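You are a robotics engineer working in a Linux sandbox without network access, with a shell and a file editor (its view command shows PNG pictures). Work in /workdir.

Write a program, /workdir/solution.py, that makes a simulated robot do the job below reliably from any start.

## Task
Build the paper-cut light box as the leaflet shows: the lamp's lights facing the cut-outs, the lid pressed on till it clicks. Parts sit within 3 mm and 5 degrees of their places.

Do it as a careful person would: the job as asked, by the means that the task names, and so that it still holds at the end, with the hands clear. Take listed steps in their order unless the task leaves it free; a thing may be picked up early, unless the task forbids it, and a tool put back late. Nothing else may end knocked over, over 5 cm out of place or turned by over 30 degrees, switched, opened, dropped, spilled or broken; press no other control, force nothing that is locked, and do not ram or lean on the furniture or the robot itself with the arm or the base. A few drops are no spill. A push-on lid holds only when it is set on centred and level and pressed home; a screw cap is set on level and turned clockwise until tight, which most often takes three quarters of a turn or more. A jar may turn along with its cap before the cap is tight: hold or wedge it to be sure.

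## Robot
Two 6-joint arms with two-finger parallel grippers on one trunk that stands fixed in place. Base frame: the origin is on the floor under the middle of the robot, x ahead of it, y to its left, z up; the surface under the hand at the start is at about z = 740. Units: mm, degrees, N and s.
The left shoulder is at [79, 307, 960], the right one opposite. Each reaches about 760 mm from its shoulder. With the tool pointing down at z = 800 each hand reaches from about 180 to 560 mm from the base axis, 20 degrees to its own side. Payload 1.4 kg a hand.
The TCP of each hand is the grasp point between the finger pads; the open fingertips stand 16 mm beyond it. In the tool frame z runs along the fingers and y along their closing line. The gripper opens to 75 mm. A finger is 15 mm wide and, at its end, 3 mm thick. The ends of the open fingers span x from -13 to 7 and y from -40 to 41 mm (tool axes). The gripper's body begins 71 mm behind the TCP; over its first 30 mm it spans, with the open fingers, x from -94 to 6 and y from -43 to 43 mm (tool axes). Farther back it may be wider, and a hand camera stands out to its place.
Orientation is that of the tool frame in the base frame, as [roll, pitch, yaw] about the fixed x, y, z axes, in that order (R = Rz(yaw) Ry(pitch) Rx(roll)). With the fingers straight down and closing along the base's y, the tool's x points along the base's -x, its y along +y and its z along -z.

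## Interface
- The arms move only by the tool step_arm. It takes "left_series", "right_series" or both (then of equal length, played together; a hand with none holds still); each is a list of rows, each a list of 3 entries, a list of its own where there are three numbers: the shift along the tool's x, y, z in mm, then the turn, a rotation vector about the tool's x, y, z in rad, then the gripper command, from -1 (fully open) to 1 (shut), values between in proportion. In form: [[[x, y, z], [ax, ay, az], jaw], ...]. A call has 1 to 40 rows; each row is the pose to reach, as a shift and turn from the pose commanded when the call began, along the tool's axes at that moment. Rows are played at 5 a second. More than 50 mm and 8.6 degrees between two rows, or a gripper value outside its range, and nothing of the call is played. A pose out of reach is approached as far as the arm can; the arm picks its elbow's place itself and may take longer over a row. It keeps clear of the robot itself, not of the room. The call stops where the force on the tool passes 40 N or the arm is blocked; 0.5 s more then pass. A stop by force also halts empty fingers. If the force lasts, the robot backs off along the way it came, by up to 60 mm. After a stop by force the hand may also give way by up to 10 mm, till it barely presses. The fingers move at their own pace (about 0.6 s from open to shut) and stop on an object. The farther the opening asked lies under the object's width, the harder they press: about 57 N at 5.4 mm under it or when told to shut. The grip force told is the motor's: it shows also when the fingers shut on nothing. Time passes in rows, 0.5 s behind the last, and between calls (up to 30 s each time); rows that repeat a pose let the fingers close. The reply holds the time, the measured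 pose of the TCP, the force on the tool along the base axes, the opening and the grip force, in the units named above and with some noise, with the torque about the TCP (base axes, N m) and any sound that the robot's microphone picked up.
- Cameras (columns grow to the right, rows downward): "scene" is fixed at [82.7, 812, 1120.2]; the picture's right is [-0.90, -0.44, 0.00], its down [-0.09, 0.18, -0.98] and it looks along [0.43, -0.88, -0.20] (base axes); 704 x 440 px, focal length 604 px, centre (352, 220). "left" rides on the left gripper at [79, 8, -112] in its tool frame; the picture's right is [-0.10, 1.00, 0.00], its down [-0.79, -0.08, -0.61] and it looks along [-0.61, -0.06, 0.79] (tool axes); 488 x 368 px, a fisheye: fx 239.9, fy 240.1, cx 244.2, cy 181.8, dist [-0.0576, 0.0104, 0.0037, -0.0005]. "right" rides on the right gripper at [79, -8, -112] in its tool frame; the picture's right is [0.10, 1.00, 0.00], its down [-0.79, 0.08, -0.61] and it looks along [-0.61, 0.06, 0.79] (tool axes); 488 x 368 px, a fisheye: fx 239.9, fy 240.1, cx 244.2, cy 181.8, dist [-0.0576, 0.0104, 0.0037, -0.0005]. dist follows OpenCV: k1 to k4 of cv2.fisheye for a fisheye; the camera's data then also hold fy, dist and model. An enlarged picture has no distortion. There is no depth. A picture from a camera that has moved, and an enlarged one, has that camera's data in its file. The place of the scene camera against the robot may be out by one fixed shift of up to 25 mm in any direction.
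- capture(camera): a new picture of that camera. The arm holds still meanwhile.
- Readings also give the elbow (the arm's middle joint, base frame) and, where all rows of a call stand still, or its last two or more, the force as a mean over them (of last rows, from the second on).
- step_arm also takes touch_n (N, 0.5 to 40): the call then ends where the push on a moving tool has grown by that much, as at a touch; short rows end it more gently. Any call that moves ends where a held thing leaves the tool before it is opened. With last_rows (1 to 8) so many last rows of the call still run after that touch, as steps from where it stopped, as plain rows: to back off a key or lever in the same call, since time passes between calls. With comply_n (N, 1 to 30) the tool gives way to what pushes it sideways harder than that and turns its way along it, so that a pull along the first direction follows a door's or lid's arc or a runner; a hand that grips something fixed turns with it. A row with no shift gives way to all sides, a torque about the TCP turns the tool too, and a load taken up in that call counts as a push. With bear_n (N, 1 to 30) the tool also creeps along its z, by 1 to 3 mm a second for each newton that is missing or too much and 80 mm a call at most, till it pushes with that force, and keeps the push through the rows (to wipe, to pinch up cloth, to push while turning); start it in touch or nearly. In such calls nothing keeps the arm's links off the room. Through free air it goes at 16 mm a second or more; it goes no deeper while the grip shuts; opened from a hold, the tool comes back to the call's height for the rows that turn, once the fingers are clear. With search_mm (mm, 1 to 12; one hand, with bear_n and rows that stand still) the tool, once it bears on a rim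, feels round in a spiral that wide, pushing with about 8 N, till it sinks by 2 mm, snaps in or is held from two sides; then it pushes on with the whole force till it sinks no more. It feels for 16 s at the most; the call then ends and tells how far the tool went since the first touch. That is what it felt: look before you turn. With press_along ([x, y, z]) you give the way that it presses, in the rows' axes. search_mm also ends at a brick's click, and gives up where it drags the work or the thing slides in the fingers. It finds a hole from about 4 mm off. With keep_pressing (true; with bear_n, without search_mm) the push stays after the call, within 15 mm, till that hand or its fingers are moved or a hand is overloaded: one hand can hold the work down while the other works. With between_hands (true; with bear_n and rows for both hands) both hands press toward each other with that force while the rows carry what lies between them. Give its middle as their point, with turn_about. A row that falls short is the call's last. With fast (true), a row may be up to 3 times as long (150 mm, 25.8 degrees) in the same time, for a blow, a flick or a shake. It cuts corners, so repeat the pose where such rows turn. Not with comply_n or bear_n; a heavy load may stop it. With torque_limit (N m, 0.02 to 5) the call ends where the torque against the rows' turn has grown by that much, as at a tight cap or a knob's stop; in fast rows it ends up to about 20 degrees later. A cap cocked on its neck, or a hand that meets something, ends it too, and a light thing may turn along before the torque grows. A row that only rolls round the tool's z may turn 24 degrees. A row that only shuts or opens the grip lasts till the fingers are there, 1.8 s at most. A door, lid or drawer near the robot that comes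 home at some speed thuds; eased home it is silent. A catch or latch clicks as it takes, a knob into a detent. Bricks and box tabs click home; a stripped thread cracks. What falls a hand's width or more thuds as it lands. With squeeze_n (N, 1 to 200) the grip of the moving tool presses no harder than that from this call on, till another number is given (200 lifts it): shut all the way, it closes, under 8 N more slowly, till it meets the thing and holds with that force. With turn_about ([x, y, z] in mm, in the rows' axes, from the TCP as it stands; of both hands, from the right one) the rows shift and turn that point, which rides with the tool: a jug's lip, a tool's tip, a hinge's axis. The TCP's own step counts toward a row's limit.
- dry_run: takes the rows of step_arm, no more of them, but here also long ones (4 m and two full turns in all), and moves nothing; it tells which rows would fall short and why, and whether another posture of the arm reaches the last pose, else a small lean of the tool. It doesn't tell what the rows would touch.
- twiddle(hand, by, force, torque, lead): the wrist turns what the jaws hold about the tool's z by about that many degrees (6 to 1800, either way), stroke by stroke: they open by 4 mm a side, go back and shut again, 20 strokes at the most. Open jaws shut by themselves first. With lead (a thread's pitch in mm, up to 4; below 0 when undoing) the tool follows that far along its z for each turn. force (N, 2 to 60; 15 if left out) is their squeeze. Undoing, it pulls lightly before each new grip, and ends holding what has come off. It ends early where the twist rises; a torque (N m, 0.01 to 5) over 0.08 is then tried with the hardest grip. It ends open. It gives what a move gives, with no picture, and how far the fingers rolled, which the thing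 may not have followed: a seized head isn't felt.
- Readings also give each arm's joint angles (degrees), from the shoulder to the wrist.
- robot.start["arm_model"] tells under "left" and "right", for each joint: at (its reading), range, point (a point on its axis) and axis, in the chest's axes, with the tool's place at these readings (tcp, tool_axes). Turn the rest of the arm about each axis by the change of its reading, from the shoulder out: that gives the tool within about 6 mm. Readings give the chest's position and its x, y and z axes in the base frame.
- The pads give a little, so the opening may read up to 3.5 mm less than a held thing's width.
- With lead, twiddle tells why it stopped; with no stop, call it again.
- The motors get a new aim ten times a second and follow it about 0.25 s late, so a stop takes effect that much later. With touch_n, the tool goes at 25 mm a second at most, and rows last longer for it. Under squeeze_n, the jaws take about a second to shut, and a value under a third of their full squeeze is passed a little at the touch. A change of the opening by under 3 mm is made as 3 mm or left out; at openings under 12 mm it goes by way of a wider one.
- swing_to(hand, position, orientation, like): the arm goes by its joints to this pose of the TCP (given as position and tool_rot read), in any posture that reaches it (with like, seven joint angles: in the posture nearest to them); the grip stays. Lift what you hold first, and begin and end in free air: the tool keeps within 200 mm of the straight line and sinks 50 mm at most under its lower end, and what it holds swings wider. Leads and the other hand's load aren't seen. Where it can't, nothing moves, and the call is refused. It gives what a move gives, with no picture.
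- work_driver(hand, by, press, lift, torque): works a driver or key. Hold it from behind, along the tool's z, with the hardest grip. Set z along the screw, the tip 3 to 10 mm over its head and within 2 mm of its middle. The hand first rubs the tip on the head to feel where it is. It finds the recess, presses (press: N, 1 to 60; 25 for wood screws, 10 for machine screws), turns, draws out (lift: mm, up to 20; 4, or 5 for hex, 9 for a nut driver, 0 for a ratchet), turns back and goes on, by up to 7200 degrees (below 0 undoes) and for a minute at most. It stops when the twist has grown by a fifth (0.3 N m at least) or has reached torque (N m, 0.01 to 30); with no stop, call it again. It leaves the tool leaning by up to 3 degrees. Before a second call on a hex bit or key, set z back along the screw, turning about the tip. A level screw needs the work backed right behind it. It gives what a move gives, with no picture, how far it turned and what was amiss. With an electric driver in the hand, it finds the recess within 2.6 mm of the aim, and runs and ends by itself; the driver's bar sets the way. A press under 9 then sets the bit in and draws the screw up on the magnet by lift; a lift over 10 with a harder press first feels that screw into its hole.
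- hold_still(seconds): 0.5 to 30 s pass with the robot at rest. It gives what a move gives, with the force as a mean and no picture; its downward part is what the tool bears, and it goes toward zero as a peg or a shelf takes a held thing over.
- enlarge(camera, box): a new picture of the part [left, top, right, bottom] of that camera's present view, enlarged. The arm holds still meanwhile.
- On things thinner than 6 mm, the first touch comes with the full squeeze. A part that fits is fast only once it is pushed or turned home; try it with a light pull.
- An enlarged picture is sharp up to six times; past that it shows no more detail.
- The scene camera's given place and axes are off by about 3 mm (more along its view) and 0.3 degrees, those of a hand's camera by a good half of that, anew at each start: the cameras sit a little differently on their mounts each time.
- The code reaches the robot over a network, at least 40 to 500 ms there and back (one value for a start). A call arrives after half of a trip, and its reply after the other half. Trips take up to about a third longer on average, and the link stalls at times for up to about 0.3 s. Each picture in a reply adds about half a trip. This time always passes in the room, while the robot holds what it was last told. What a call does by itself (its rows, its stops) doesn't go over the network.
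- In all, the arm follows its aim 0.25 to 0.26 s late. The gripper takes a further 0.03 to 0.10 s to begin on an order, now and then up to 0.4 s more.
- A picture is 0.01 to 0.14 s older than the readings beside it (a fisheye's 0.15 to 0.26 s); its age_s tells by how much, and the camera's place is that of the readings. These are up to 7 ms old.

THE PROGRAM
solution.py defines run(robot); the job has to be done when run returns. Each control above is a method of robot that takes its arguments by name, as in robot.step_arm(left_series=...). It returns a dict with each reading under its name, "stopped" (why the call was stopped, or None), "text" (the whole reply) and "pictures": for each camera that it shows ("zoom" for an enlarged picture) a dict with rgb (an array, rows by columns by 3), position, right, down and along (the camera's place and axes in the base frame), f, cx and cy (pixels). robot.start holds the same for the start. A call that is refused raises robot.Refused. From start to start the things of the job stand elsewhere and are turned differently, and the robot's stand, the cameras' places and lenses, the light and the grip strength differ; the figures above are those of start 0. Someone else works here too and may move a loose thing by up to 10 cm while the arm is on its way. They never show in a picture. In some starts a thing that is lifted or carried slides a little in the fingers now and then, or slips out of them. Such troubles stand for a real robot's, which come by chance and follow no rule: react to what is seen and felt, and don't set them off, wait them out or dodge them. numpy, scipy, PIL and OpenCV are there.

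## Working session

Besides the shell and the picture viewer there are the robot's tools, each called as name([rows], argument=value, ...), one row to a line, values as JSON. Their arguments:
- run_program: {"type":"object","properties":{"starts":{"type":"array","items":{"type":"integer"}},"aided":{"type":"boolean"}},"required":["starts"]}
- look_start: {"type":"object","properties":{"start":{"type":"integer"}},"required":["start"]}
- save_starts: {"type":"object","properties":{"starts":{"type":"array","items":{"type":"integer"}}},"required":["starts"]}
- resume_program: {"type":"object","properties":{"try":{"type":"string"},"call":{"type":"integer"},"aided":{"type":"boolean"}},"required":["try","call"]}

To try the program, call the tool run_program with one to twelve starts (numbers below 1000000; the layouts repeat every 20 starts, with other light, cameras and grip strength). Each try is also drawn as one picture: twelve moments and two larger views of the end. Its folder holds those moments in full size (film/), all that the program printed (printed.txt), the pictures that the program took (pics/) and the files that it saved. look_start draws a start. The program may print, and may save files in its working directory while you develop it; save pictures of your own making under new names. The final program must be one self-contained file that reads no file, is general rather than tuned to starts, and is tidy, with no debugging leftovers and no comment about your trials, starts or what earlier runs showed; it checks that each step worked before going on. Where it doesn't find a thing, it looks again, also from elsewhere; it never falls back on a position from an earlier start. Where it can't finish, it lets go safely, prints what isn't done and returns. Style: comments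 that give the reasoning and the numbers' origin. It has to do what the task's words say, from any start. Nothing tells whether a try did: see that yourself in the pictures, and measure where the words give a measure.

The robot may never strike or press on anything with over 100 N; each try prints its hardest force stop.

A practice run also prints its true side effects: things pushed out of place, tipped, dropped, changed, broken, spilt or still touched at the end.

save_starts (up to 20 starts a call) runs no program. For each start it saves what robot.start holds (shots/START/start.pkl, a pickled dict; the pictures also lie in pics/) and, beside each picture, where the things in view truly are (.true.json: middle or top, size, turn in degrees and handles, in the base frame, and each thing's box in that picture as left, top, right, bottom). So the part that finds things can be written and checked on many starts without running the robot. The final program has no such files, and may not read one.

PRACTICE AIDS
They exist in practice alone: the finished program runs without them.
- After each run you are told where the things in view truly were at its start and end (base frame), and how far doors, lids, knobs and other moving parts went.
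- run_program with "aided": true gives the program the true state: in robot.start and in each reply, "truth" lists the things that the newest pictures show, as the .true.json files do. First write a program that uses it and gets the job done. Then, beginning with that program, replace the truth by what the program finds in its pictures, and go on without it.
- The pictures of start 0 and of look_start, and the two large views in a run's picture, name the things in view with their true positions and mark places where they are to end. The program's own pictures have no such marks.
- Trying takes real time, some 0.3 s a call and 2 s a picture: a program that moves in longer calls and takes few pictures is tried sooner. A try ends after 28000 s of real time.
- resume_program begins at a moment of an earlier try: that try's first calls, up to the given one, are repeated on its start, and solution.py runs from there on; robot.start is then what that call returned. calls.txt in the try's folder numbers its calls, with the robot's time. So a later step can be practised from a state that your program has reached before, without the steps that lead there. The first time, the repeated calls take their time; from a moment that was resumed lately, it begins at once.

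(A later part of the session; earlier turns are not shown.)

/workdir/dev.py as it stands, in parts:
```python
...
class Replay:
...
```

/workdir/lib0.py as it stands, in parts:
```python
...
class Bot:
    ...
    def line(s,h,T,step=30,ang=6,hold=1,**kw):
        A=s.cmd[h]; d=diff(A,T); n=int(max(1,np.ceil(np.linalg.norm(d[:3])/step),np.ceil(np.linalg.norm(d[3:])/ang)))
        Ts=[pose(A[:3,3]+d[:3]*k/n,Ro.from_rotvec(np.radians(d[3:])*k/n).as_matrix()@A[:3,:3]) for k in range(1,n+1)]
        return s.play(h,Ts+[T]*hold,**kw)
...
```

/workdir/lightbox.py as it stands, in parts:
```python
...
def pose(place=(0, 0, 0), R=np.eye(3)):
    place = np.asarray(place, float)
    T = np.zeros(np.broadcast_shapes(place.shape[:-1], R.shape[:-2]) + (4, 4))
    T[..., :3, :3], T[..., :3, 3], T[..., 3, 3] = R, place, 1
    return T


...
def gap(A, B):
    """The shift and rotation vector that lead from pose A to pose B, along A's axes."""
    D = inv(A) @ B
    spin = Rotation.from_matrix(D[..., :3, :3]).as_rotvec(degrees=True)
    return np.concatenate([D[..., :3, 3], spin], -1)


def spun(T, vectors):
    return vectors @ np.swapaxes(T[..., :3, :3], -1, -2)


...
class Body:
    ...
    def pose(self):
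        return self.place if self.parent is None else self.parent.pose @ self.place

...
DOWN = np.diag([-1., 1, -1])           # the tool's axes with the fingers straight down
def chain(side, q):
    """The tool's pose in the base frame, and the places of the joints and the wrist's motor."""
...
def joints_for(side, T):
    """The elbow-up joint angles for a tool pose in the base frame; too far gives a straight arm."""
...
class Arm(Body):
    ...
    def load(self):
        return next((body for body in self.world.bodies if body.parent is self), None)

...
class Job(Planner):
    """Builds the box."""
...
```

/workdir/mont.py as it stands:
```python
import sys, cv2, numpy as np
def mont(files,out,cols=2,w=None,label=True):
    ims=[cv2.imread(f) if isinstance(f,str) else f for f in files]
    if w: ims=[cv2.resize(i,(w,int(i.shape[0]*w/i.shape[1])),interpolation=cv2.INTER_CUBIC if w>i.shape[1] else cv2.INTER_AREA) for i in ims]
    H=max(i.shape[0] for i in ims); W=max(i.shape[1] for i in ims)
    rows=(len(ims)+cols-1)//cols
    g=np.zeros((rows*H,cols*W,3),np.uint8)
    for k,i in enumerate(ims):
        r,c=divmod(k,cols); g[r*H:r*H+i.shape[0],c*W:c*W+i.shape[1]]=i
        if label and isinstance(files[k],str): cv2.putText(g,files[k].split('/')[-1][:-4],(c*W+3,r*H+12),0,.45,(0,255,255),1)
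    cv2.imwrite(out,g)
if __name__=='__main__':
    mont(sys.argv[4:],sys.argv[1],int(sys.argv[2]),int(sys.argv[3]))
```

```bash
cd /workdir && python3 -c "import matplotlib; print(matplotlib.__version__)"; cat > t18.py <<'EOF'
import pickle,sys,numpy as np,cv2
np.set_printoptions(precision=2,suppress=True,linewidth=200)
F=np.array([.38,1.4,.85,.95,1.,.7])
def panel(x,y,xr,yr,title,col=None):
    W,H=300,220; im=np.full((H,W,3),255,np.uint8)
    fx=lambda v:int((v-xr[0])/(xr[1]-xr[0])*(W-1)); fy=lambda v:int((1-(v-yr[0])/(yr[1]-yr[0]))*(H-1))
    for g in np.arange(np.ceil(xr[0]),xr[1]+.01,1): cv2.line(im,(fx(g),0),(fx(g),H),(220,220,220) if g else (150,150,150))
    for g in np.arange(np.ceil(yr[0]*2)/2,yr[1]+.01,.5): cv2.line(im,(0,fy(g)),(W,fy(g)),(220,220,220) if g else (150,150,150))
    for i,(a,b) in enumerate(zip(x,y)): cv2.circle(im,(fx(a),fy(b)),2,(255,0,0) if col is None or not col[i] else (0,0,255),-1)
    cv2.putText(im,title,(3,12),0,.45,(0,0,0)); cv2.rectangle(im,(0,0),(W-1,H-1),(0,0,0)); return im
if __name__=='__main__':
    outs=[pickle.load(open(f'runs/015_start{s}/ident.pkl','rb')) for s in (3,12)]
    rows=[]
    for tag in ('P1','P2','D','M'):
        R=[(k,o) for k,out in enumerate(outs) for o in out if o[0]==tag]
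        col=[k for k,o in R]; dq=np.array([o[5]-o[3] for k,o in R])
        A=np.array([o[1] if tag[0]=='P' else o[1][0] for k,o in R])
        print(tag,len(R),np.mean([o[6] for k,o in R]))
        if tag[0]=='P':
            print('idle',[dq[A[:,j]==0,j].std().round(3) for j in range(6)])
            rows.append(np.hstack([panel(A[:,j]/F[j],dq[:,j],(-3,3),(-2,2),f'{tag} J{j+1}',col) for j in range(6)]))
        else:
            for v in sorted({o[1][1] for k,o in R}):
                m=np.array([o[1][1]==v for k,o in R]); print(' ',v,m.sum(),'std',(dq-A)[m].std(0),'mean',(dq-A)[m].mean(0),'signed',((dq-A)*np.sign(A))[m].mean(0),((dq-A)*np.sign(A))[m].std(0))
            rows.append(np.hstack([panel(A[:,j],(dq-A)[:,j],(-3,3),(-1.2,1.2),f'{tag} J{j+1} err',col) for j in range(6)]))
    cv2.imwrite('pics/m1.png',np.vstack(rows))
EOF
python3 t18.py
```

```text
P1 295 1.0542372881355933
idle [np.float64(0.049), np.float64(0.029), np.float64(0.057), np.float64(0.037), np.float64(0.022), np.float64(0.024)]
P2 160 1.2556249999999998
idle [np.float64(0.048), np.float64(0.038), np.float64(0.077), np.float64(0.053), np.float64(0.043), np.float64(0.033)]
D 120 3.2491666666666665
  1.5 30 std [0.17 0.36 0.3  0.26 0.35 0.22] mean [-0.13  0.54  0.23 -0.15 -0.1  -0.07] signed [-0.15 -0.59 -0.28 -0.26 -0.32 -0.2 ] [0.14 0.26 0.26 0.15 0.18 0.12]
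  2.0 42 std [0.19 0.36 0.3  0.19 0.25 0.21] mean [-0.18  0.35  0.2  -0.13 -0.06 -0.16] signed [-0.21 -0.42 -0.24 -0.15 -0.21 -0.21] [0.15 0.27 0.27 0.17 0.13 0.15]
  2.5 48 std [0.16 0.26 0.28 0.18 0.15 0.16] mean [-0.14  0.4   0.27 -0.04  0.01 -0.1 ] signed [-0.17 -0.41 -0.27 -0.11 -0.11 -0.13] [0.13 0.24 0.28 0.14 0.11 0.13]
M 186 1.991397849462366
  1 44 std [0.14 0.31 0.31 0.29 0.16 0.16] mean [-0.14  0.1   0.21 -0.06 -0.22 -0.14] signed [ 0.03  0.19 -0.03 -0.14 -0.02 -0.1 ] [0.19 0.26 0.37 0.26 0.28 0.19]
  3 72 std [0.13 0.21 0.36 0.26 0.21 0.14] mean [-0.14  0.07  0.25 -0.05 -0.19 -0.09] signed [-0.02  0.06 -0.13  0.03  0.03  0.01] [0.19 0.21 0.42 0.27 0.28 0.17]
  6 70 std [0.15 0.2  0.29 0.23 0.18 0.15] mean [-0.17  0.09  0.26 -0.06 -0.22 -0.12] signed [-0.1   0.01 -0.1   0.04  0.06  0.01] [0.2  0.21 0.38 0.24 0.28 0.19]Traceback (most recent call last):
  File "<string>", line 1, in <module>
    import matplotlib; print(matplotlib.__version__)
    ^^^^^^^^^^^^^^^^^
ModuleNotFoundError: No module named 'matplotlib'
```

View /workdir/pics/m1.png

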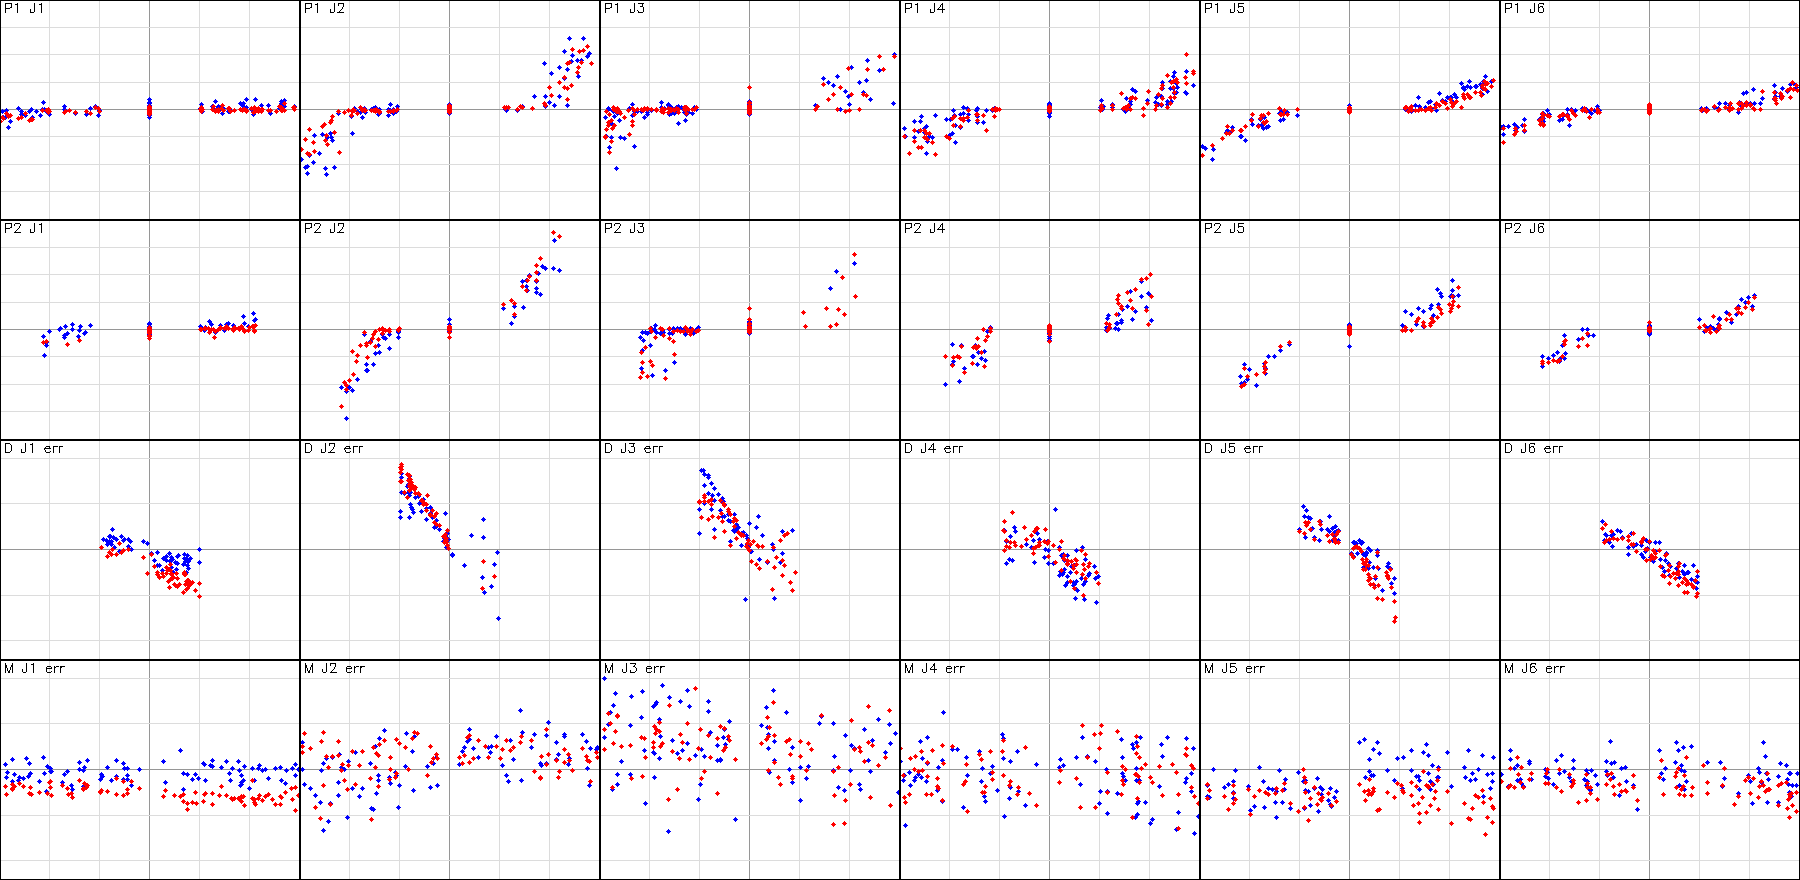

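```bash
cd /workdir && cat > t19.py <<'EOF'
from t18 import *
from scipy.optimize import least_squares
import lightbox as lb
outs=[pickle.load(open(f'runs/015_start{s}/ident.pkl','rb')) for s in (3,12)]
rows=[]
for tag in ('P1','P2'):
    R=[(k,o) for k,out in enumerate(outs) for o in out if o[0]==tag]
    col=np.array([k for k,o in R]); dq=np.array([o[5]-o[3] for k,o in R]); A=np.array([o[1] for k,o in R])
    ims=[]
    for j in range(6):
        m=np.ones(len(A),bool)
        if j in (1,2,3): m=(A[:,[i for i in (1,2,3) if i!=j]]==0).all(1)
        ims.append(panel(A[m,j],dq[m,j],(-4,4),(-1.5,1.5),f'{tag} J{j+1} alone',col[m]))
        for k in (0,1):
            m=(col==k)
            def model(p,A):
                a=A[:,j]+np.delete(A,j,1)@p[3:]-p[2]
                return p[0]*np.sign(a)*np.maximum(abs(a)-p[1],0)
            r=least_squares(lambda p:np.r_[model(p,A[m])-dq[m,j],.1*p[3:],.03*p[2]],np.r_[.6,F[j],0,np.zeros(5)])
            res=r.fun[:m.sum()]; act=abs(model(r.x,A[m]))>.05
            print(tag,j+1,k,r.x,'rms',res[act].std().round(3),act.sum())
    rows.append(np.hstack(ims))
cv2.imwrite('pics/m1.png',np.vstack(rows))
for k,out in enumerate(outs):
    R=[o for o in out if o[0]=='M']; D=np.array([o[1][0] for o in R]); E=np.array([o[5]-o[3] for o in R])-D
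    for j in range(6):
        X=np.c_[np.ones(len(D)),np.sign(D[:,j])]; c=np.linalg.lstsq(X,E[:,j],rcond=None)[0]; E[:,j]-=X@c; print(j+1,c,E[:,j].std().round(2),end=' | ')
    print(); print(np.corrcoef(E.T))
EOF
python3 t19.py
```

```text
P1 1 0 [ 0.1   0.4   0.04  0.01 -0.    0.2   0.15 -0.15] rms 0.07 32
P1 1 1 [ 0.2   0.79  0.4   0.03 -0.03  0.01 -0.05  0.1 ] rms 0.047 17
P1 2 0 [ 0.67  2.37 -0.09 -0.17 -0.01  0.03 -0.04  0.01] rms 0.278 45
P1 2 1 [ 0.59  2.53 -0.23  0.04  0.02  0.    0.02  0.09] rms 0.192 40
P1 3 0 [ 0.26  0.79 -0.69  0.28 -0.    0.12 -0.01  0.06] rms 0.242 55
P1 3 1 [ 0.57  1.5  -0.39  0.03 -0.03 -0.02  0.01 -0.07] rms 0.222 42
P1 4 0 [ 0.34  1.22  0.15  0.03 -0.08 -0.09 -0.01  0.01] rms 0.154 66
P1 4 1 [ 0.42  1.26  0.19  0.09  0.06 -0.06  0.01 -0.  ] rms 0.142 66
P1 5 0 [ 0.36  1.18  0.18 -0.03 -0.    0.03  0.02 -0.04] rms 0.093 59
P1 5 1 [ 0.41  1.52  0.22 -0.02  0.   -0.02  0.01 -0.01] rms 0.071 47
P1 6 0 [ 0.36  0.97 -0.02  0.03 -0.02  0.02  0.05  0.01] rms 0.081 56
P1 6 1 [ 0.41  1.08  0.11 -0.02 -0.02  0.01  0.03 -0.02] rms 0.074 52
P2 1 0 [ 1.06  0.59 -0.01 -0.02  0.01  0.02  0.01  0.  ] rms 0.089 18
P2 1 1 [ 0.3   0.3   0.41 -0.01 -0.    0.01  0.01 -0.02] rms 0.04 5
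P2 2 0 [ 0.84  1.48 -0.13  0.13  0.01  0.02  0.01  0.02] rms 0.208 41
P2 2 1 [ 1.03  1.68 -0.32  0.03 -0.01  0.02 -0.04  0.07] rms 0.143 33
P2 3 0 [ 0.77  0.91 -0.52 -0.23 -0.05  0.01  0.13  0.03] rms 0.249 18
P2 3 1 [ 0.82  1.08 -0.12 -0.17 -0.    0.02  0.29  0.02] rms 0.233 27
P2 4 0 [ 0.55  0.85  0.09  0.24 -0.09  0.08 -0.04 -0.04] rms 0.168 36
P2 4 1 [ 0.69  0.87 -0.05  0.05  0.01  0.03 -0.04  0.09] rms 0.193 41
P2 5 0 [ 0.69  0.88  0.17  0.13 -0.03 -0.02  0.03  0.03] rms 0.119 36
P2 5 1 [ 0.71  1.08  0.31 -0.01 -0.01 -0.03  0.02  0.04] rms 0.087 29
P2 6 0 [ 0.81  0.77  0.01 -0.08 -0.04 -0.01  0.01 -0.02] rms 0.088 31
P2 6 1 [0.81 0.78 0.07 0.02 0.   0.02 0.02 0.  ] rms 0.085 29
1 [-0.04  0.01] 0.09 | 2 [0.07 0.13] 0.23 | 3 [ 0.26 -0.06] 0.35 | 4 [-0.07 -0.03] 0.28 | 5 [-0.12  0.13] 0.15 | 6 [-0.05 -0.  ] 0.15 | 
[[ 1.   -0.05 -0.05  0.08  0.49  0.44]
 [-0.05  1.   -0.62  0.6   0.04  0.34]
 [-0.05 -0.62  1.   -0.75 -0.08 -0.36]
 [ 0.08  0.6  -0.75  1.    0.02  0.45]
 [ 0.49  0.04 -0.08  0.02  1.    0.4 ]
 [ 0.44  0.34 -0.36  0.45  0.4   1.  ]]
1 [-0.26 -0.05] 0.06 | 2 [0.11 0.04] 0.19 | 3 [ 0.21 -0.07] 0.28 | 4 [-0.04  0.02] 0.23 | 5 [-0.3  -0.01] 0.13 | 6 [-0.17 -0.02] 0.12 | 
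[[ 1.    0.02  0.16 -0.04  0.44  0.06]
 [ 0.02  1.   -0.57  0.66 -0.07  0.34]
 [ 0.16 -0.57  1.   -0.72  0.22 -0.34]
 [-0.04  0.66 -0.72  1.   -0.15  0.41]
 [ 0.44 -0.07  0.22 -0.15  1.    0.12]
 [ 0.06  0.34 -0.34  0.41  0.12  1.  ]]
```

View /workdir/pics/m1.png

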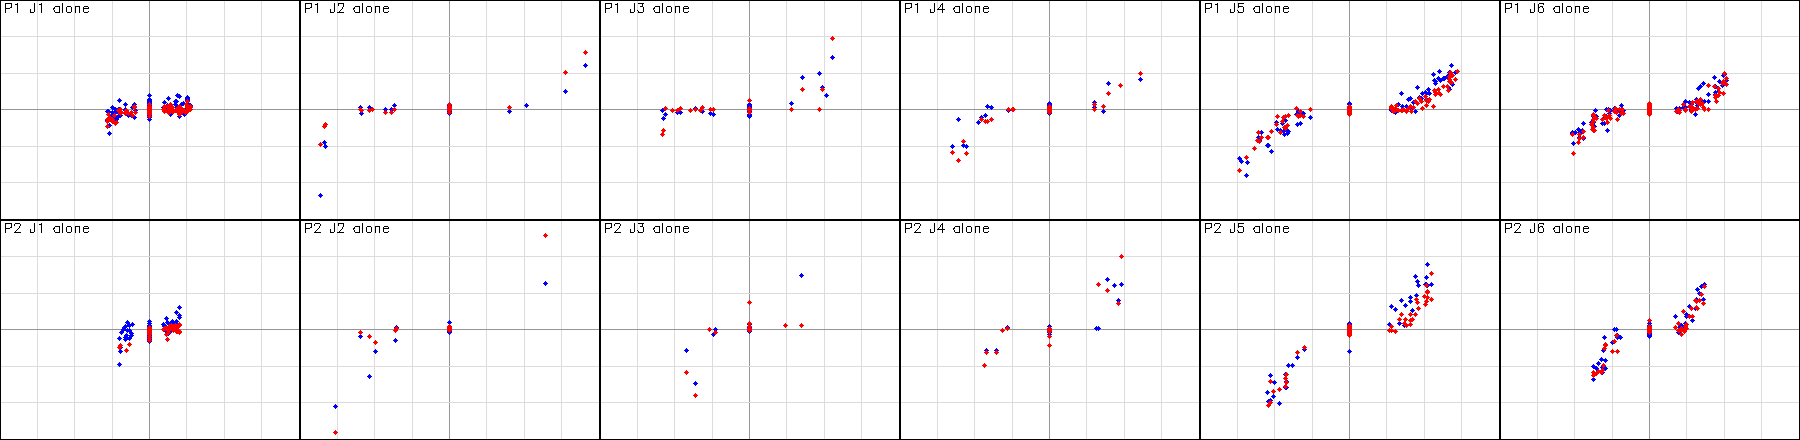

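```bash
cd /workdir && cat > t20.py <<'EOF'
from dev import *
for s in (3,12):
    out=pickle.load(open(f'runs/015_start{s}/ident.pkl','rb'))
    R=[o for o in out if o[0]=='M']; D=np.array([o[1][0] for o in R]); E=np.array([o[5]-o[3] for o in R])-D; Q=np.array([o[5] for o in R])
    for j in range(6):
        X=np.c_[np.ones(len(D)),np.sign(D[:,j])]; c=np.linalg.lstsq(X,E[:,j],rcond=None)[0]; E[:,j]-=X@c
    A,B=chain(-1,Q-E)[0],chain(-1,Q)[0]; g=gap(A,B); w=np.c_[spun(A,g[:,None,:3])[:,0],spun(A,g[:,None,3:])[:,0]]
    print('world std',w.std(0)); print(np.corrcoef(w.T))
    Es=np.array([np.random.permutation(E[:,j]) for j in range(6)]).T; A=chain(-1,Q-Es)[0]; g=gap(A,B); w=np.c_[spun(A,g[:,None,:3])[:,0],spun(A,g[:,None,3:])[:,0]]; print('shuffled',w.std(0))
    out=pickle.load(open(f'runs/014_start{s}/ident.pkl','rb'))
    for tag,t,a,q in out[15:26]+out[48:]:
        A,B=chain(-1,a)[0],chain(-1,q)[0]; g=gap(A,B); print(tag,a-q,A[:3,:3]@g[:3],A[:3,:3]@g[3:])
EOF
python3 t20.py
```

```text
world std [0.77 0.7  1.71 0.11 0.27 0.13]
[[ 1.    0.07  0.24  0.13 -0.39 -0.08]
 [ 0.07  1.    0.09  0.25 -0.12  0.28]
 [ 0.24  0.09  1.    0.01 -0.85 -0.  ]
 [ 0.13  0.25  0.01  1.   -0.03  0.16]
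 [-0.39 -0.12 -0.85 -0.03  1.    0.05]
 [-0.08  0.28 -0.    0.16  0.05  1.  ]]
shuffled [1.51 0.93 2.67 0.13 0.5  0.18]
step1 [0.44 1.21 0.56 0.88 1.17 0.59] [ 3.69 -1.57 13.64] [ 0.48 -2.28  0.65]
step1 [0.31 1.31 0.6  1.12 1.09 0.8 ] [ 4.74 -0.75 15.18] [ 0.34 -2.52  0.84]
step1 [0.34 0.9  0.83 0.6  1.08 0.5 ] [ 4.35 -0.82 12.03] [ 0.54 -2.01  0.62]
step1 [0.43 1.19 0.92 0.8  1.16 0.61] [ 5.08 -1.48 15.1 ] [ 0.55 -2.52  0.63]
step1 [0.33 1.11 0.98 0.87 1.11 0.81] [ 5.73 -0.81 14.9 ] [ 0.46 -2.42  0.81]
step1 [0.31 1.18 0.86 0.99 0.94 0.5 ] [ 5.85 -0.84 14.9 ] [ 0.48 -2.7   0.53]
step1 [0.36 1.3  0.59 1.1  0.98 0.71] [ 5.19 -1.22 14.28] [ 0.46 -2.51  0.62]
step1 [0.37 1.42 0.32 1.39 1.07 0.91] [ 5.27 -1.18 13.88] [ 0.48 -2.51  0.78]
hold0.5 [0.29 1.39 0.2  1.38 0.99 0.83] [ 4.88 -0.65 13.  ] [ 0.45 -2.4   0.76]
hold2 [0.29 1.37 0.16 1.35 1.01 0.82] [ 4.7  -0.56 12.51] [ 0.47 -2.32  0.77]
hold5 [0.23 1.31 0.1  1.29 0.99 0.8 ] [ 4.4  -0.13 11.61] [ 0.47 -2.15  0.8 ]
step1 [0.44 0.39 0.46 0.67 0.87 0.71] [ 2.99 -2.27  6.33] [ 0.25 -1.06  0.54]
step1 [0.25 0.69 0.21 0.89 0.89 0.7 ] [ 3.17 -0.61  7.5 ] [ 0.28 -1.34  0.72]
step1 [0.46 1.01 0.2  1.11 1.14 0.79] [ 3.44 -1.87 10.07] [ 0.43 -1.81  0.71]
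step1 [0.42 1.24 0.45 0.93 1.29 0.89] [ 3.78 -1.22 12.85] [ 0.51 -2.04  0.89]
step1 [0.35 1.32 0.73 0.9  1.   0.53] [ 4.69 -1.05 15.38] [ 0.46 -2.61  0.58]
step1 [0.3  1.5  0.51 1.11 0.9  0.69] [ 4.58 -0.93 15.92] [ 0.33 -2.67  0.64]
step1 [0.44 1.21 0.8  0.71 1.1  0.7 ] [ 4.52 -1.63 14.27] [ 0.53 -2.26  0.62]
step1 [0.39 1.53 0.37 1.01 1.22 0.82] [ 4.11 -0.95 14.4 ] [ 0.61 -2.36  0.8 ]
step1 [0.29 1.01 0.63 0.34 1.02 0.29] [ 3.47 -0.24 10.82] [ 0.7  -1.8   0.45]
hold0.5 [0.28 1.01 0.61 0.32 0.98 0.27] [ 3.3  -0.28 10.72] [ 0.68 -1.77  0.42]
hold2 [0.27 0.99 0.6  0.31 1.01 0.31] [ 3.28 -0.15 10.42] [ 0.7  -1.7   0.47]
hold5 [0.23 0.99 0.52 0.31 1.   0.32] [ 3.05  0.18 10.  ] [ 0.68 -1.62  0.51]
world std [0.62 0.46 1.55 0.12 0.26 0.12]
[[ 1.    0.15  0.31  0.37 -0.44  0.03]
 [ 0.15  1.   -0.09  0.32  0.07  0.47]
 [ 0.31 -0.09  1.    0.13 -0.89  0.01]
 [ 0.37  0.32  0.13  1.   -0.16  0.1 ]
 [-0.44  0.07 -0.89 -0.16  1.    0.06]
 [ 0.03  0.47  0.01  0.1   0.06  1.  ]]
shuffled [1.2  0.6  2.33 0.13 0.38 0.13]
step1 [0.47 1.41 0.42 1.03 1.09 0.57] [ 3.4  -2.   14.82] [ 0.42 -2.51  0.56]
step1 [0.44 1.48 0.46 1.16 1.12 0.73] [ 4.05 -1.73 15.67] [ 0.39 -2.63  0.69]
step1 [0.46 1.63 0.09 1.47 1.21 0.91] [ 3.83 -1.76 14.94] [ 0.41 -2.6   0.82]
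step1 [0.46 1.44 0.41 0.9  1.19 0.59] [ 3.54 -1.53 14.2 ] [ 0.59 -2.39  0.61]
step1 [0.59 1.51 0.63 1.   1.4  0.91] [ 4.45 -2.34 15.88] [ 0.64 -2.55  0.78]
step1 [0.31 1.39 0.58 1.1  1.   0.62] [ 5.14 -0.73 15.09] [ 0.48 -2.66  0.65]
step1 [0.56 1.61 0.29 1.3  1.31 0.91] [ 4.5  -2.27 14.97] [ 0.63 -2.6   0.73]
step1 [0.32 1.22 0.3  0.89 0.89 0.51] [ 3.71 -0.93 11.6 ] [ 0.51 -2.07  0.48]
hold0.5 [0.31 1.23 0.27 0.55 0.87 0.51] [ 2.45 -0.86 11.  ] [ 0.49 -1.71  0.48]
hold2 [0.3  1.2  0.28 0.51 0.87 0.48] [ 2.42 -0.76 10.74] [ 0.51 -1.67  0.47]
hold5 [0.26 1.18 0.21 0.52 0.87 0.5 ] [ 2.26 -0.47 10.23] [ 0.51 -1.58  0.51]
step1 [0.4  0.16 0.3  0.8  0.91 0.53] [ 3.41 -1.75  3.62] [ 0.39 -0.95  0.5 ]
step1 [0.37 0.51 0.22 1.09 1.01 0.69] [ 3.89 -1.4   6.29] [ 0.37 -1.38  0.67]
step1 [0.38 0.77 0.21 0.8  0.82 0.52] [ 2.59 -1.75  7.96] [ 0.32 -1.44  0.43]
step1 [0.51 1.07 0.52 0.57 1.   0.52] [ 2.64 -2.43 11.62] [ 0.47 -1.83  0.41]
step1 [0.3  1.32 0.69 0.69 0.95 0.66] [ 3.84 -0.83 14.91] [ 0.38 -2.27  0.66]
step1 [0.5  1.38 0.59 1.   1.1  0.88] [ 4.28 -2.24 15.02] [ 0.42 -2.39  0.68]
step1 [0.48 0.98 0.9  0.61 1.13 0.59] [ 4.69 -1.86 12.68] [ 0.61 -2.1   0.53]
step1 [0.4  1.28 0.51 0.94 0.92 0.7 ] [ 4.26 -1.64 13.49] [ 0.42 -2.26  0.55]
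step1 [0.4  1.25 0.61 0.9  1.07 0.71] [ 4.74 -1.34 13.4 ] [ 0.57 -2.27  0.62]
hold0.5 [0.38 1.19 0.58 0.79 1.1  0.71] [ 4.41 -1.06 12.53] [ 0.59 -2.08  0.66]
hold2 [0.37 1.13 0.61 0.69 1.07 0.68] [ 4.21 -1.   12.1 ] [ 0.59 -1.97  0.64]
hold5 [0.32 1.1  0.52 0.71 1.   0.68] [ 3.97 -0.75 11.5 ] [ 0.53 -1.87  0.65]
```

```bash
cd /workdir && python3 - <<'EOF'
from dev import *
for s in (3,12):
    log=pickle.load(open(f'runs/014_start{s}/log.pkl','rb')); st=log[0][2]
    print(s,st['right_position'],st['right_tool_rot'],st['left_position'],st['left_tool_rot'],st['chest axes'],st['chest position'])
    j=Job(Replay(f'runs/014_start{s}/log.pkl')); a=j.arms[1]
    T0=chain(-1,a.q)[0]; print(gap(T0,pose(st['right_position'],Rotation.from_euler('xyz',st['right_tool_rot'],degrees=True).as_matrix())))
    E=pose(T0[:3,3],DOWN)@inv(T0); q=np.array([5.,25,70,45,125,20]); print('pred',joints_for(-1,E@chain(-1,q)[0])-q)
    print(log[1][2]['text'])
import glob
for f in sorted(glob.glob('shots/*/start.pkl'))[:20]:
    st=pickle.load(open(f,'rb')); print(st['right_position'],st['right_tool_rot'],st['left_position'],st['left_tool_rot'],st['chest axes'][0])
EOF
```

```text
3 [270.8, -448.3, 1001.7] [-179.6, -0.6, 179.4] [253.1, 476.2, 1001.9] [179.6, -0.3, -179.4] [[1.0, 0.0, 0.0], [0.0, 1.0, 0.0], [0.0, 0.0, 1.0]] [-0.1, 0.2, 960.0]
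[ 0.02 -0.02 -0.    0.01  0.01 -0.01]
pred [ 0.18 -1.02  0.8  -0.48 -0.53 -0.13]
time_s: 5.5
left_position: [253.1, 476.2, 1001.9]
left_tool_rot: [179.6, -0.3, -179.4]
left_wrist_force: [0.1, -0.1, 0.0]
left_torque: [-0.02, 0.01, 0.0]
left_gripper_width: 75.0
left_grip_force: 0.1
left_joint angles: [-36.3, 5.3, 0.0, 94.2, 80.6, 90.6, -35.8]
left_elbow: [96.2, 326.1, 1222.9]
right_position: [542.2, -438.5, 1033.9]
right_tool_rot: [-160.0, 52.8, 150.2]
right_wrist_force: [-9.2, -0.3, -4.0]
right_torque: [0.04, 0.14, 0.13]
right_gripper_width: 75.0
right_grip_force: 0.0
right_joint angles: [-5.4, 23.4, 0.0, 77.0, 36.0, 128.4, 18.5]
right_elbow: [183.9, -312.1, 1202.0]
right joints allow a turn about the tool's z of: [100.0, -140.0]
chest position: [-0.1, 0.2, 960.0]
chest axes: [[1.0, 0.0, 0.0], [0.0, 1.0, 0.0], [0.0, 0.0, 1.0]]
12 [334.8, -256.1, 1005.4] [179.6, 0.2, -179.7] [270.2, 39.9, 1006.7] [180.0, 0.6, 179.4] [[1.0, 0.0, 0.0], [0.0, 1.0, 0.0], [0.0, 0.0, 1.0]] [0.1, -0.1, 959.9]
[-0.02  0.01  0.02 -0.03 -0.01  0.  ]
pred [ 0.04  0.2  -0.23  0.28  0.48  0.04]
time_s: 5.4
left_position: [270.2, 39.9, 1006.7]
left_tool_rot: [180.0, 0.6, 179.4]
left_wrist_force: [-1.4, 0.1, -0.3]
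left_torque: [0.02, -0.02, -0.01]
left_gripper_width: 75.1
left_grip_force: 0.0
left_joint angles: [45.9, 20.7, 0.0, 73.8, 85.1, 90.4, 45.3]
left_elbow: [139.1, 219.1, 1207.1]
right_position: [544.7, -432.3, 1033.5]
right_tool_rot: [-160.5, 52.9, 150.0]
right_wrist_force: [-10.2, 1.0, -4.1]
right_torque: [0.04, 0.16, 0.11]
right_gripper_width: 75.1
right_grip_force: 0.0
right_joint angles: [-4.7, 23.7, 0.0, 76.6, 36.3, 128.6, 19.2]
right_elbow: [186.0, -310.0, 1202.0]
right joints allow a turn about the tool's z of: [100.0, -140.0]
chest position: [0.1, -0.1, 959.9]
chest axes: [[1.0, 0.0, 0.0], [0.0, 1.0, 0.0], [0.0, 0.0, 1.0]]
[307.9, -246.2, 1004.5] [179.5, 0.1, -179.8] [300.0, 402.4, 1002.8] [179.6, -0.8, -179.4] [1.0, 0.0004, 0.0]
[228.8, -503.3, 1003.0] [-179.7, -0.1, 179.6] [265.9, 62.6, 1006.2] [-180.0, 0.4, 179.5] [1.0, 0.0, 0.0]
[320.8, -230.4, 1004.8] [179.3, 0.2, -179.7] [266.4, 64.5, 1006.5] [179.9, 0.8, 179.5] [1.0, 0.0, 0.0]
[289.3, -163.3, 1005.4] [179.2, 0.0, -179.5] [259.4, 87.3, 1005.8] [179.9, 0.6, 179.5] [1.0, 0.0004, 0.0]
[334.8, -256.1, 1005.4] [179.6, 0.2, -179.7] [270.2, 39.9, 1006.7] [180.0, 0.6, 179.4] [1.0, 0.0, 0.0]
[287.9, -167.2, 1004.7] [179.3, 0.0, -179.6] [303.1, 137.2, 1005.3] [179.7, -0.3, 179.7] [1.0, 0.0004, 0.0]
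[294.4, -416.5, 1002.9] [-179.4, -0.3, 179.5] [215.9, 494.2, 1030.9] [179.3, -0.2, -179.4] [1.0, 0.0, 0.0]
[218.9, -503.1, 1004.1] [-179.7, 0.1, 179.6] [291.4, 411.8, 1002.3] [180.0, -1.2, -179.5] [1.0, 0.0, 0.0]
[296.7, -149.0, 1005.3] [179.3, -0.1, -179.5] [270.0, 453.4, 1001.4] [179.6, -0.1, -179.6] [1.0, 0.0004, 0.0]
[273.0, -452.0, 1003.1] [-179.6, -0.7, 179.5] [252.6, 474.9, 1001.5] [179.7, -0.6, -179.4] [1.0, 0.0004, 0.0]
[256.5, -468.4, 1025.5] [-179.4, -0.2, 179.6] [304.9, 133.5, 1005.5] [-179.5, 0.0, 179.6] [1.0, 0.0, 0.0]
[277.8, -279.7, 1004.2] [179.5, 0.2, -179.7] [305.9, 300.1, 1000.8] [-179.4, 0.1, 179.7] [1.0, 0.0, 0.0]
[271.7, -448.1, 1000.9] [-179.6, -0.7, 179.6] [303.9, 140.4, 1005.1] [179.7, 0.4, 179.6] [1.0, 0.0, 0.0]
[270.8, -448.3, 1001.7] [-179.6, -0.6, 179.4] [253.1, 476.2, 1001.9] [179.6, -0.3, -179.4] [1.0, 0.0, 0.0]
[275.4, -440.3, 1001.5] [-179.8, -0.8, 179.5] [246.2, 482.6, 1000.9] [179.5, -0.5, -179.6] [1.0, 0.0, 0.0]
[284.7, -171.6, 1004.6] [179.5, -0.2, -179.3] [265.7, 52.3, 1007.0] [-179.2, -0.1, 179.4] [1.0, 0.0004, 0.0]
[256.0, -469.7, 1003.0] [-179.3, -0.2, 179.5] [271.1, 456.8, 1001.7] [179.5, -0.3, -179.5] [1.0, 0.0, 0.0]
[277.9, -443.0, 1001.1] [-179.5, -0.3, 179.6] [328.2, 220.6, 1004.9] [-179.7, 0.3, 179.6] [1.0, 0.0, 0.0]
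[255.5, -476.2, 1004.2] [-179.6, 0.1, 179.4] [261.9, 78.1, 1026.2] [-179.3, 0.5, 179.5] [1.0, 0.0004, 0.0]
[283.7, -173.3, 1005.0] [179.4, -0.2, -179.5] [255.5, 98.6, 1004.6] [179.9, 0.4, 179.5] [1.0, 0.0004, 0.0]
```

```bash
cd /workdir && grep -n "lamp" -A28 runs/013_start12/printed.txt | sed -n 1,75p | cut -c1-220; ls runs/013_start12/pics | tail -60 | head -40 | tr '\n' ' '
```

```text
84:== lamp t=666 c312 right th 56.0 cam low tcp [ 0.  -3.3 92.9] (0, np.True_)
85:    search lamp 0.42
86-   [60 c316] r brd 0.83 frm 0.82 [61.4 -1.3 -0.2] anc [246] part 0.82/90 at [ 115.2 -225.1    0.     0.1   -0.     0.1] th 55.7 cam low tcp [  6.6  -5.1 133. ] n [0.6 0.4] w 51.0
87-   [61 c320] r brd 0.78 frm 0.89 [61.7 -0.5 -0.2] anc [177] part 0.87/45 at [ 115.2 -224.5    0.     0.1    0.1    0.1] th 57.2 cam low tcp [ -1.3  -2.9 106.3] n [-0.4  0.2] w 51.0
88-   [62 c322] r brd 0.82 frm 0.89 [62.4 -0.8 -0.1] anc [214] part 0.96/85 at [ 115.2 -223.6    0.     0.1    0.2    0.2] th 56.2 cam low tcp [ 0.3 -5.  93. ] n [-0.4  0.3] w 51.0
89-  grip right 0 -> 14.3 c323
90-   [63 c333] lr brd 0.79 frm 0.70 [63.  -3.3 -0. ] anc [550, 486] part 0.78/440 seat [ -2.3  -5.4 119.9  -1.3   1.5   0.3] th 56.0 cam low tcp [ 0.5 -1.4 93.5] n [-0.1  0.5] w 14.3
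91-   [64 c340] lr brd 0.78 frm 0.71 [63.3 -5.3 -0.2] anc [541, 463] part 0.77/444 seat [ -0.6   0.2 116.7  -0.    0.6   0.2] th 56.1 cam low tcp [ 0.6 -1.3 93. ] n [-0.2  0.5] w 14.3
92-   [65 c345] lr brd 0.81 frm 0.71 [63.7 -5.1 -0. ] anc [561, 399] part 0.77/432 seat [ -0.2   0.5 120.3   0.1   0.2   0.2] th 56.3 cam low tcp [ 0.6 -1.7 92.9] n [-0.2  0.5] w 14.3
93-   [66 c348] lr brd 0.91 frm 0.71 [63.  -6.   0.1] anc [293, 259] part 0.81/179 seat [ 0.2 -0.3 98.6 -0.1 -0.3 -0.4] th 56.8 cam low tcp [ 0.6 -2.4 93.2] n [-0.1  0.5] w 14.3
94-   [67 c351] lr brd 0.94 frm 0.77 [61.9 -5.7 -0.5] anc [291, 250] part 0.79/149 seat [ 0.1 -0.  70.9 -0.4 -0.1  0.3] th 56.9 cam low tcp [ 0.6 -2.8 93.3] n [-0.2  0.4] w 14.3
95-   [68 c355] lr brd 0.91 frm 0.72 [61.8 -5.6 -0.3] anc [291, 187] part 0.77/86 seat [ 0.7 -0.6 38.7 -0.7  0.2 -0.4] th 57.6 cam low tcp [ 0.3 -3.6 93.9] n [0.1 0.5] w 14.3
96-  grip right 28.0 -> 28.2 c356
97-   [69 c361] lr brd 0.76 frm 0.68 [61.2 -5.4 -0.2] anc [753, 526] part 0.80/232 seat [ 1.1  1.   8.2  0.3 -0.3  0. ]
98-== lid t=783 c361 right 0.0
99-    search frame 0.41
100-    mat frame False [59.4 -9.2 -0.   0.  -0.  -0.6]
101-   [70 c365] r brd 0.74 frm 0.41 [59.4 -9.2 -0.6] anc [258] part 0.86/155 at [-75.5  52.8   0.    0.   -0.   13.9] th 1.5 cam low tcp [ 3.4  2.2 69.6] n [43.8  0.9] w 60.2
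102-   [71 c368] r brd 0.82 frm 0.65 [60.1 -8.8 -0.2] anc [279] part 0.83/151 at [-75.2  53.1   0.    0.   -0.   13.9] th -0.0 cam low tcp [ 2.2 -2.1 50.2] n [44.2 -1. ] w 60.2
103-   [72 c370] r brd 0.82 frm 0.75 [60.  -6.4 -0.7] anc [283] part 0.82/149 at [-75.1  52.7   0.    0.   -0.   14. ] th 0.1 cam low tcp [ 1.9 -1.8 36.6] n [44.1 -0.2] w 60.2
104-  grip right 0 -> 22.8 c371
105-   [73 c378] lr brd 0.83 frm 0.76 [61.8 -2.8 -0.3] anc [559, 358] part 0.76/524 seat [  0.6   0.9 128.3   0.2   0.1  -0.6] th 0.2 cam low tcp [ 2.9 -1.3 36.3] n [43.9 -0.1] w 22.8
106-   [74 c383] lr brd 0.81 frm 0.78 [61.9 -2.9 -0.3] anc [457, 373] part 0.74/515 seat [ -0.2  -0.7 119.   -0.2   0.2  -0.1] th 0.3 cam low tcp [ 3.  -1.3 36.3] n [44.  -0.2] w 22.8
107-   [75 c386] lr brd 0.84 frm 0.76 [62.1 -3.9 -0.3] anc [220, 181] part 0.72/244 seat [  0.7  -0.3 113.8   0.   -0.5   0.1] th 0.4 cam low tcp [ 3.9 -1.2 36.3] n [43.9 -1. ] w 22.8
108-  press 3 [-2.39, -2.23, 1.92] [ 0.1  0.2  0.7 -0.6 -0.4  0. ]
109-  press 6 [-2.87, -2.62, 5.12] [ 0.1  0.2  0.8 -0.6 -0.5 -0.1]
110-  press 9 [-2.71, -2.28, 8.04] [ 0.1  0.3  0.8 -0.7 -0.5 -0. ]
111-  press 12 [-1.57, -1.11, 11.63] [ 0.1  0.3  0.8 -0.7 -0.6 -0.1]
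112-  press 15 [-3.58, -3.12, 13.49] [ 0.1  0.4  0.9 -0.7 -0.7 -0. ]
113-   TEXT 392 heard: snap
381_right.json 381_right.png 382_zoom.json 382_zoom.png 383_zoom.json 383_zoom.png 386_left.json 386_left.png 387_right.json 387_right.png 389_left.json 389_left.png 390_right.json 390_right.png 393_left.json 393_left.png 394_right.json 394_right.png 397_left.json 397_left.png 398_right.json 398_right.png 399_zoom.json 399_zoom.png 400_zoom.json 400_zoom.png 405_right.json 405_right.png 408_right.json 408_right.png 410_right.json 410_right.png 415_left.json 415_left.png 416_right.json 416_right.png 417_zoom.json 417_zoom.png 419_zoom.json 419_zoom.png 
```

```bash
cd /workdir && ls runs/013_start12/pics | grep png | sed -n '150,175p' | tr '\n' ' '; python3 - <<'EOF'
import pickle,cv2,numpy as np
log=pickle.load(open('runs/013_start12/log.pkl','rb'))
ims=[cv2.imdecode(list(log[i][2]['pictures'].values())[0]['png'],1)[...,::-1] for i in (344,345)]
print([i.shape for i in ims])
cv2.imwrite('pics/m1.png',np.hstack([cv2.resize(i,(900,900),interpolation=cv2.INTER_CUBIC) for i in ims]))
EOF
```

```text
334_right.png 337_left.png 338_right.png 341_left.png 342_right.png 345_left.png 346_right.png 347_zoom.png 348_zoom.png 353_right.png 357_right.png 359_right.png 368_left.png 369_right.png 370_zoom.png 371_zoom.png 375_left.png 376_right.png 377_zoom.png 378_zoom.png 380_left.png 381_right.png 382_zoom.png 383_zoom.png 386_left.png 387_right.png [(488, 488, 3), (488, 488, 3)]
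```

View /workdir/pics/m1.png

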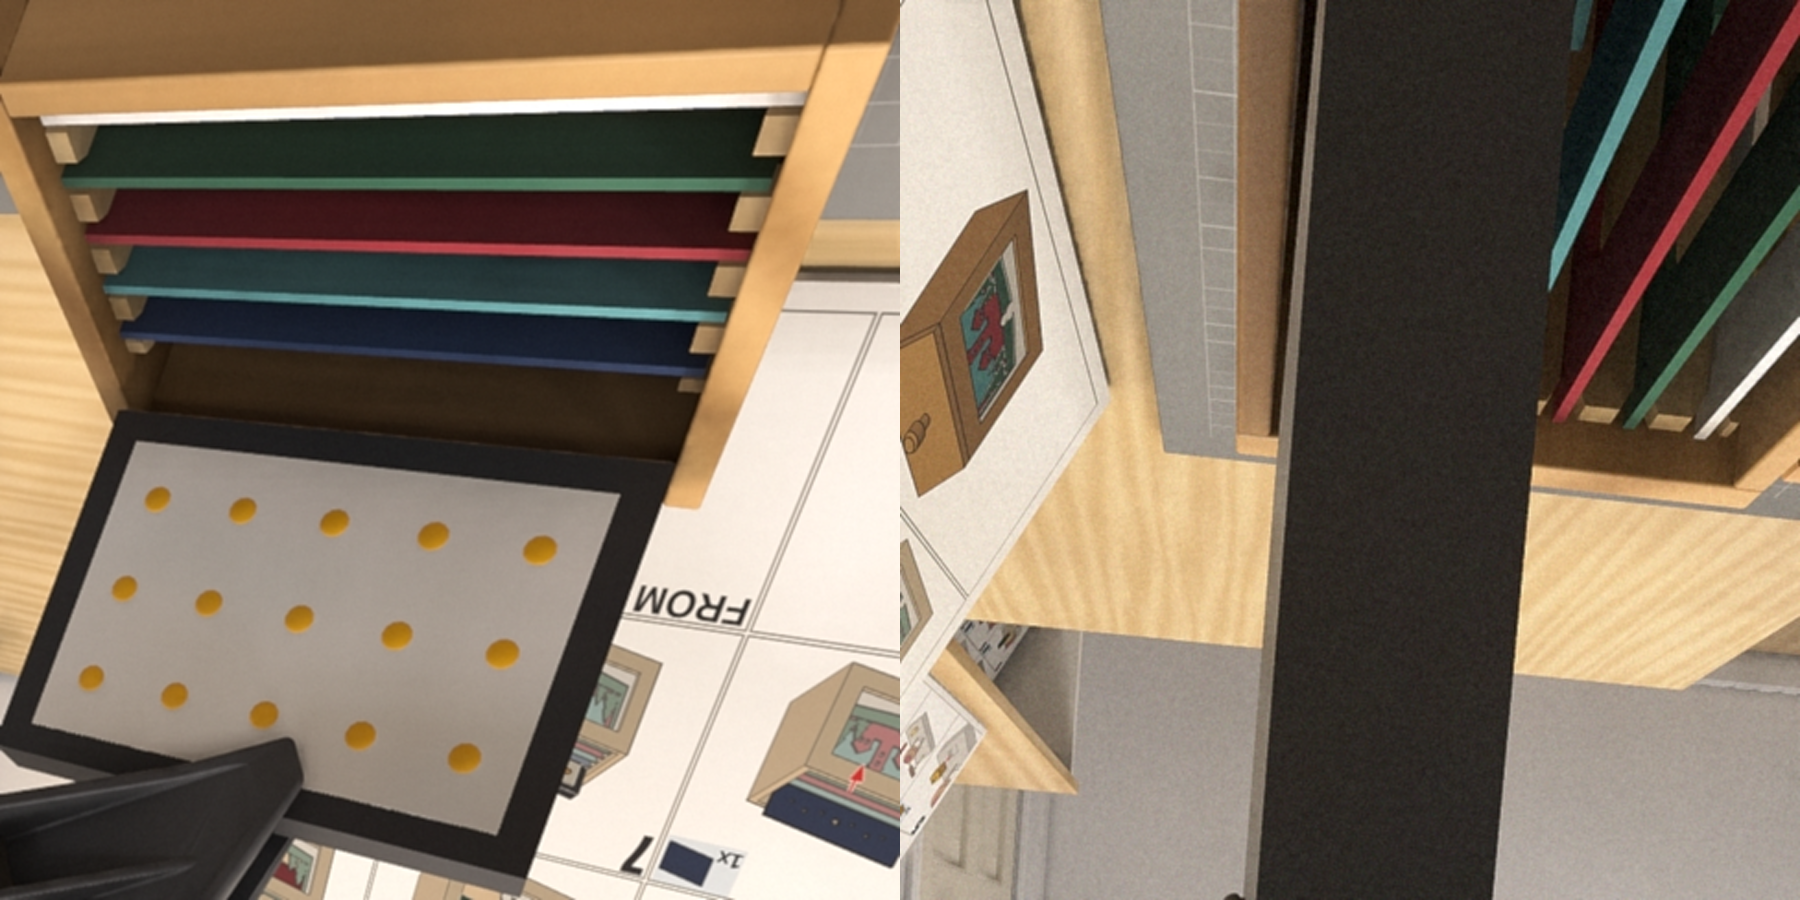

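```bash
cd /workdir && python3 - <<'EOF'
import pickle,cv2,numpy as np
log=pickle.load(open('runs/013_start12/log.pkl','rb'))
def im(i): return cv2.imdecode(list(log[i][2]['pictures'].values())[0]['png'],1)[...,::-1]
for i in range(324,346):
    if log[i][0] in('enlarge','capture'): print(i,log[i][0],log[i][1])
a=im(332); b=im(344); c=im(333)
g=lambda x:(255*(x/255.)**.5).astype(np.uint8)
up=lambda x:cv2.resize(g(x),(600,600),interpolation=cv2.INTER_CUBIC)
cv2.imwrite('pics/m1.png',np.vstack([np.hstack([up(a),up(c),up(im(339))]),np.hstack([up(b[190:280,20:110]),up(b[220:310,310:400]),up(im(340))])]))
EOF
```

```text
330 capture {'camera': 'left'}
331 capture {'camera': 'right'}
332 enlarge {'camera': 'left', 'box': [221.21408652927613, 0.0, 370.5740403967205, 149.35995386744432]}
333 enlarge {'camera': 'right', 'box': [177.18330843155871, 0.0, 337.9667197475441, 160.78341131598538]}
337 capture {'camera': 'left'}
338 capture {'camera': 'right'}
339 enlarge {'camera': 'left', 'box': [227.40923763780202, 1.8358316269294193, 370.3024758874052, 144.72906987653255]}
340 enlarge {'camera': 'right', 'box': [177.1688620824595, 0.0, 336.42146908308547, 159.252607000626]}
342 capture {'camera': 'left'}
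343 capture {'camera': 'right'}
344 enlarge {'camera': 'left', 'box': [225.9234942000863, 2.865940461186355, 370.59416612291295, 147.53661238401304]}
345 enlarge {'camera': 'right', 'box': [185.5816201503954, 14.368681193644932, 321.15675481743796, 149.9438158606875]}
```

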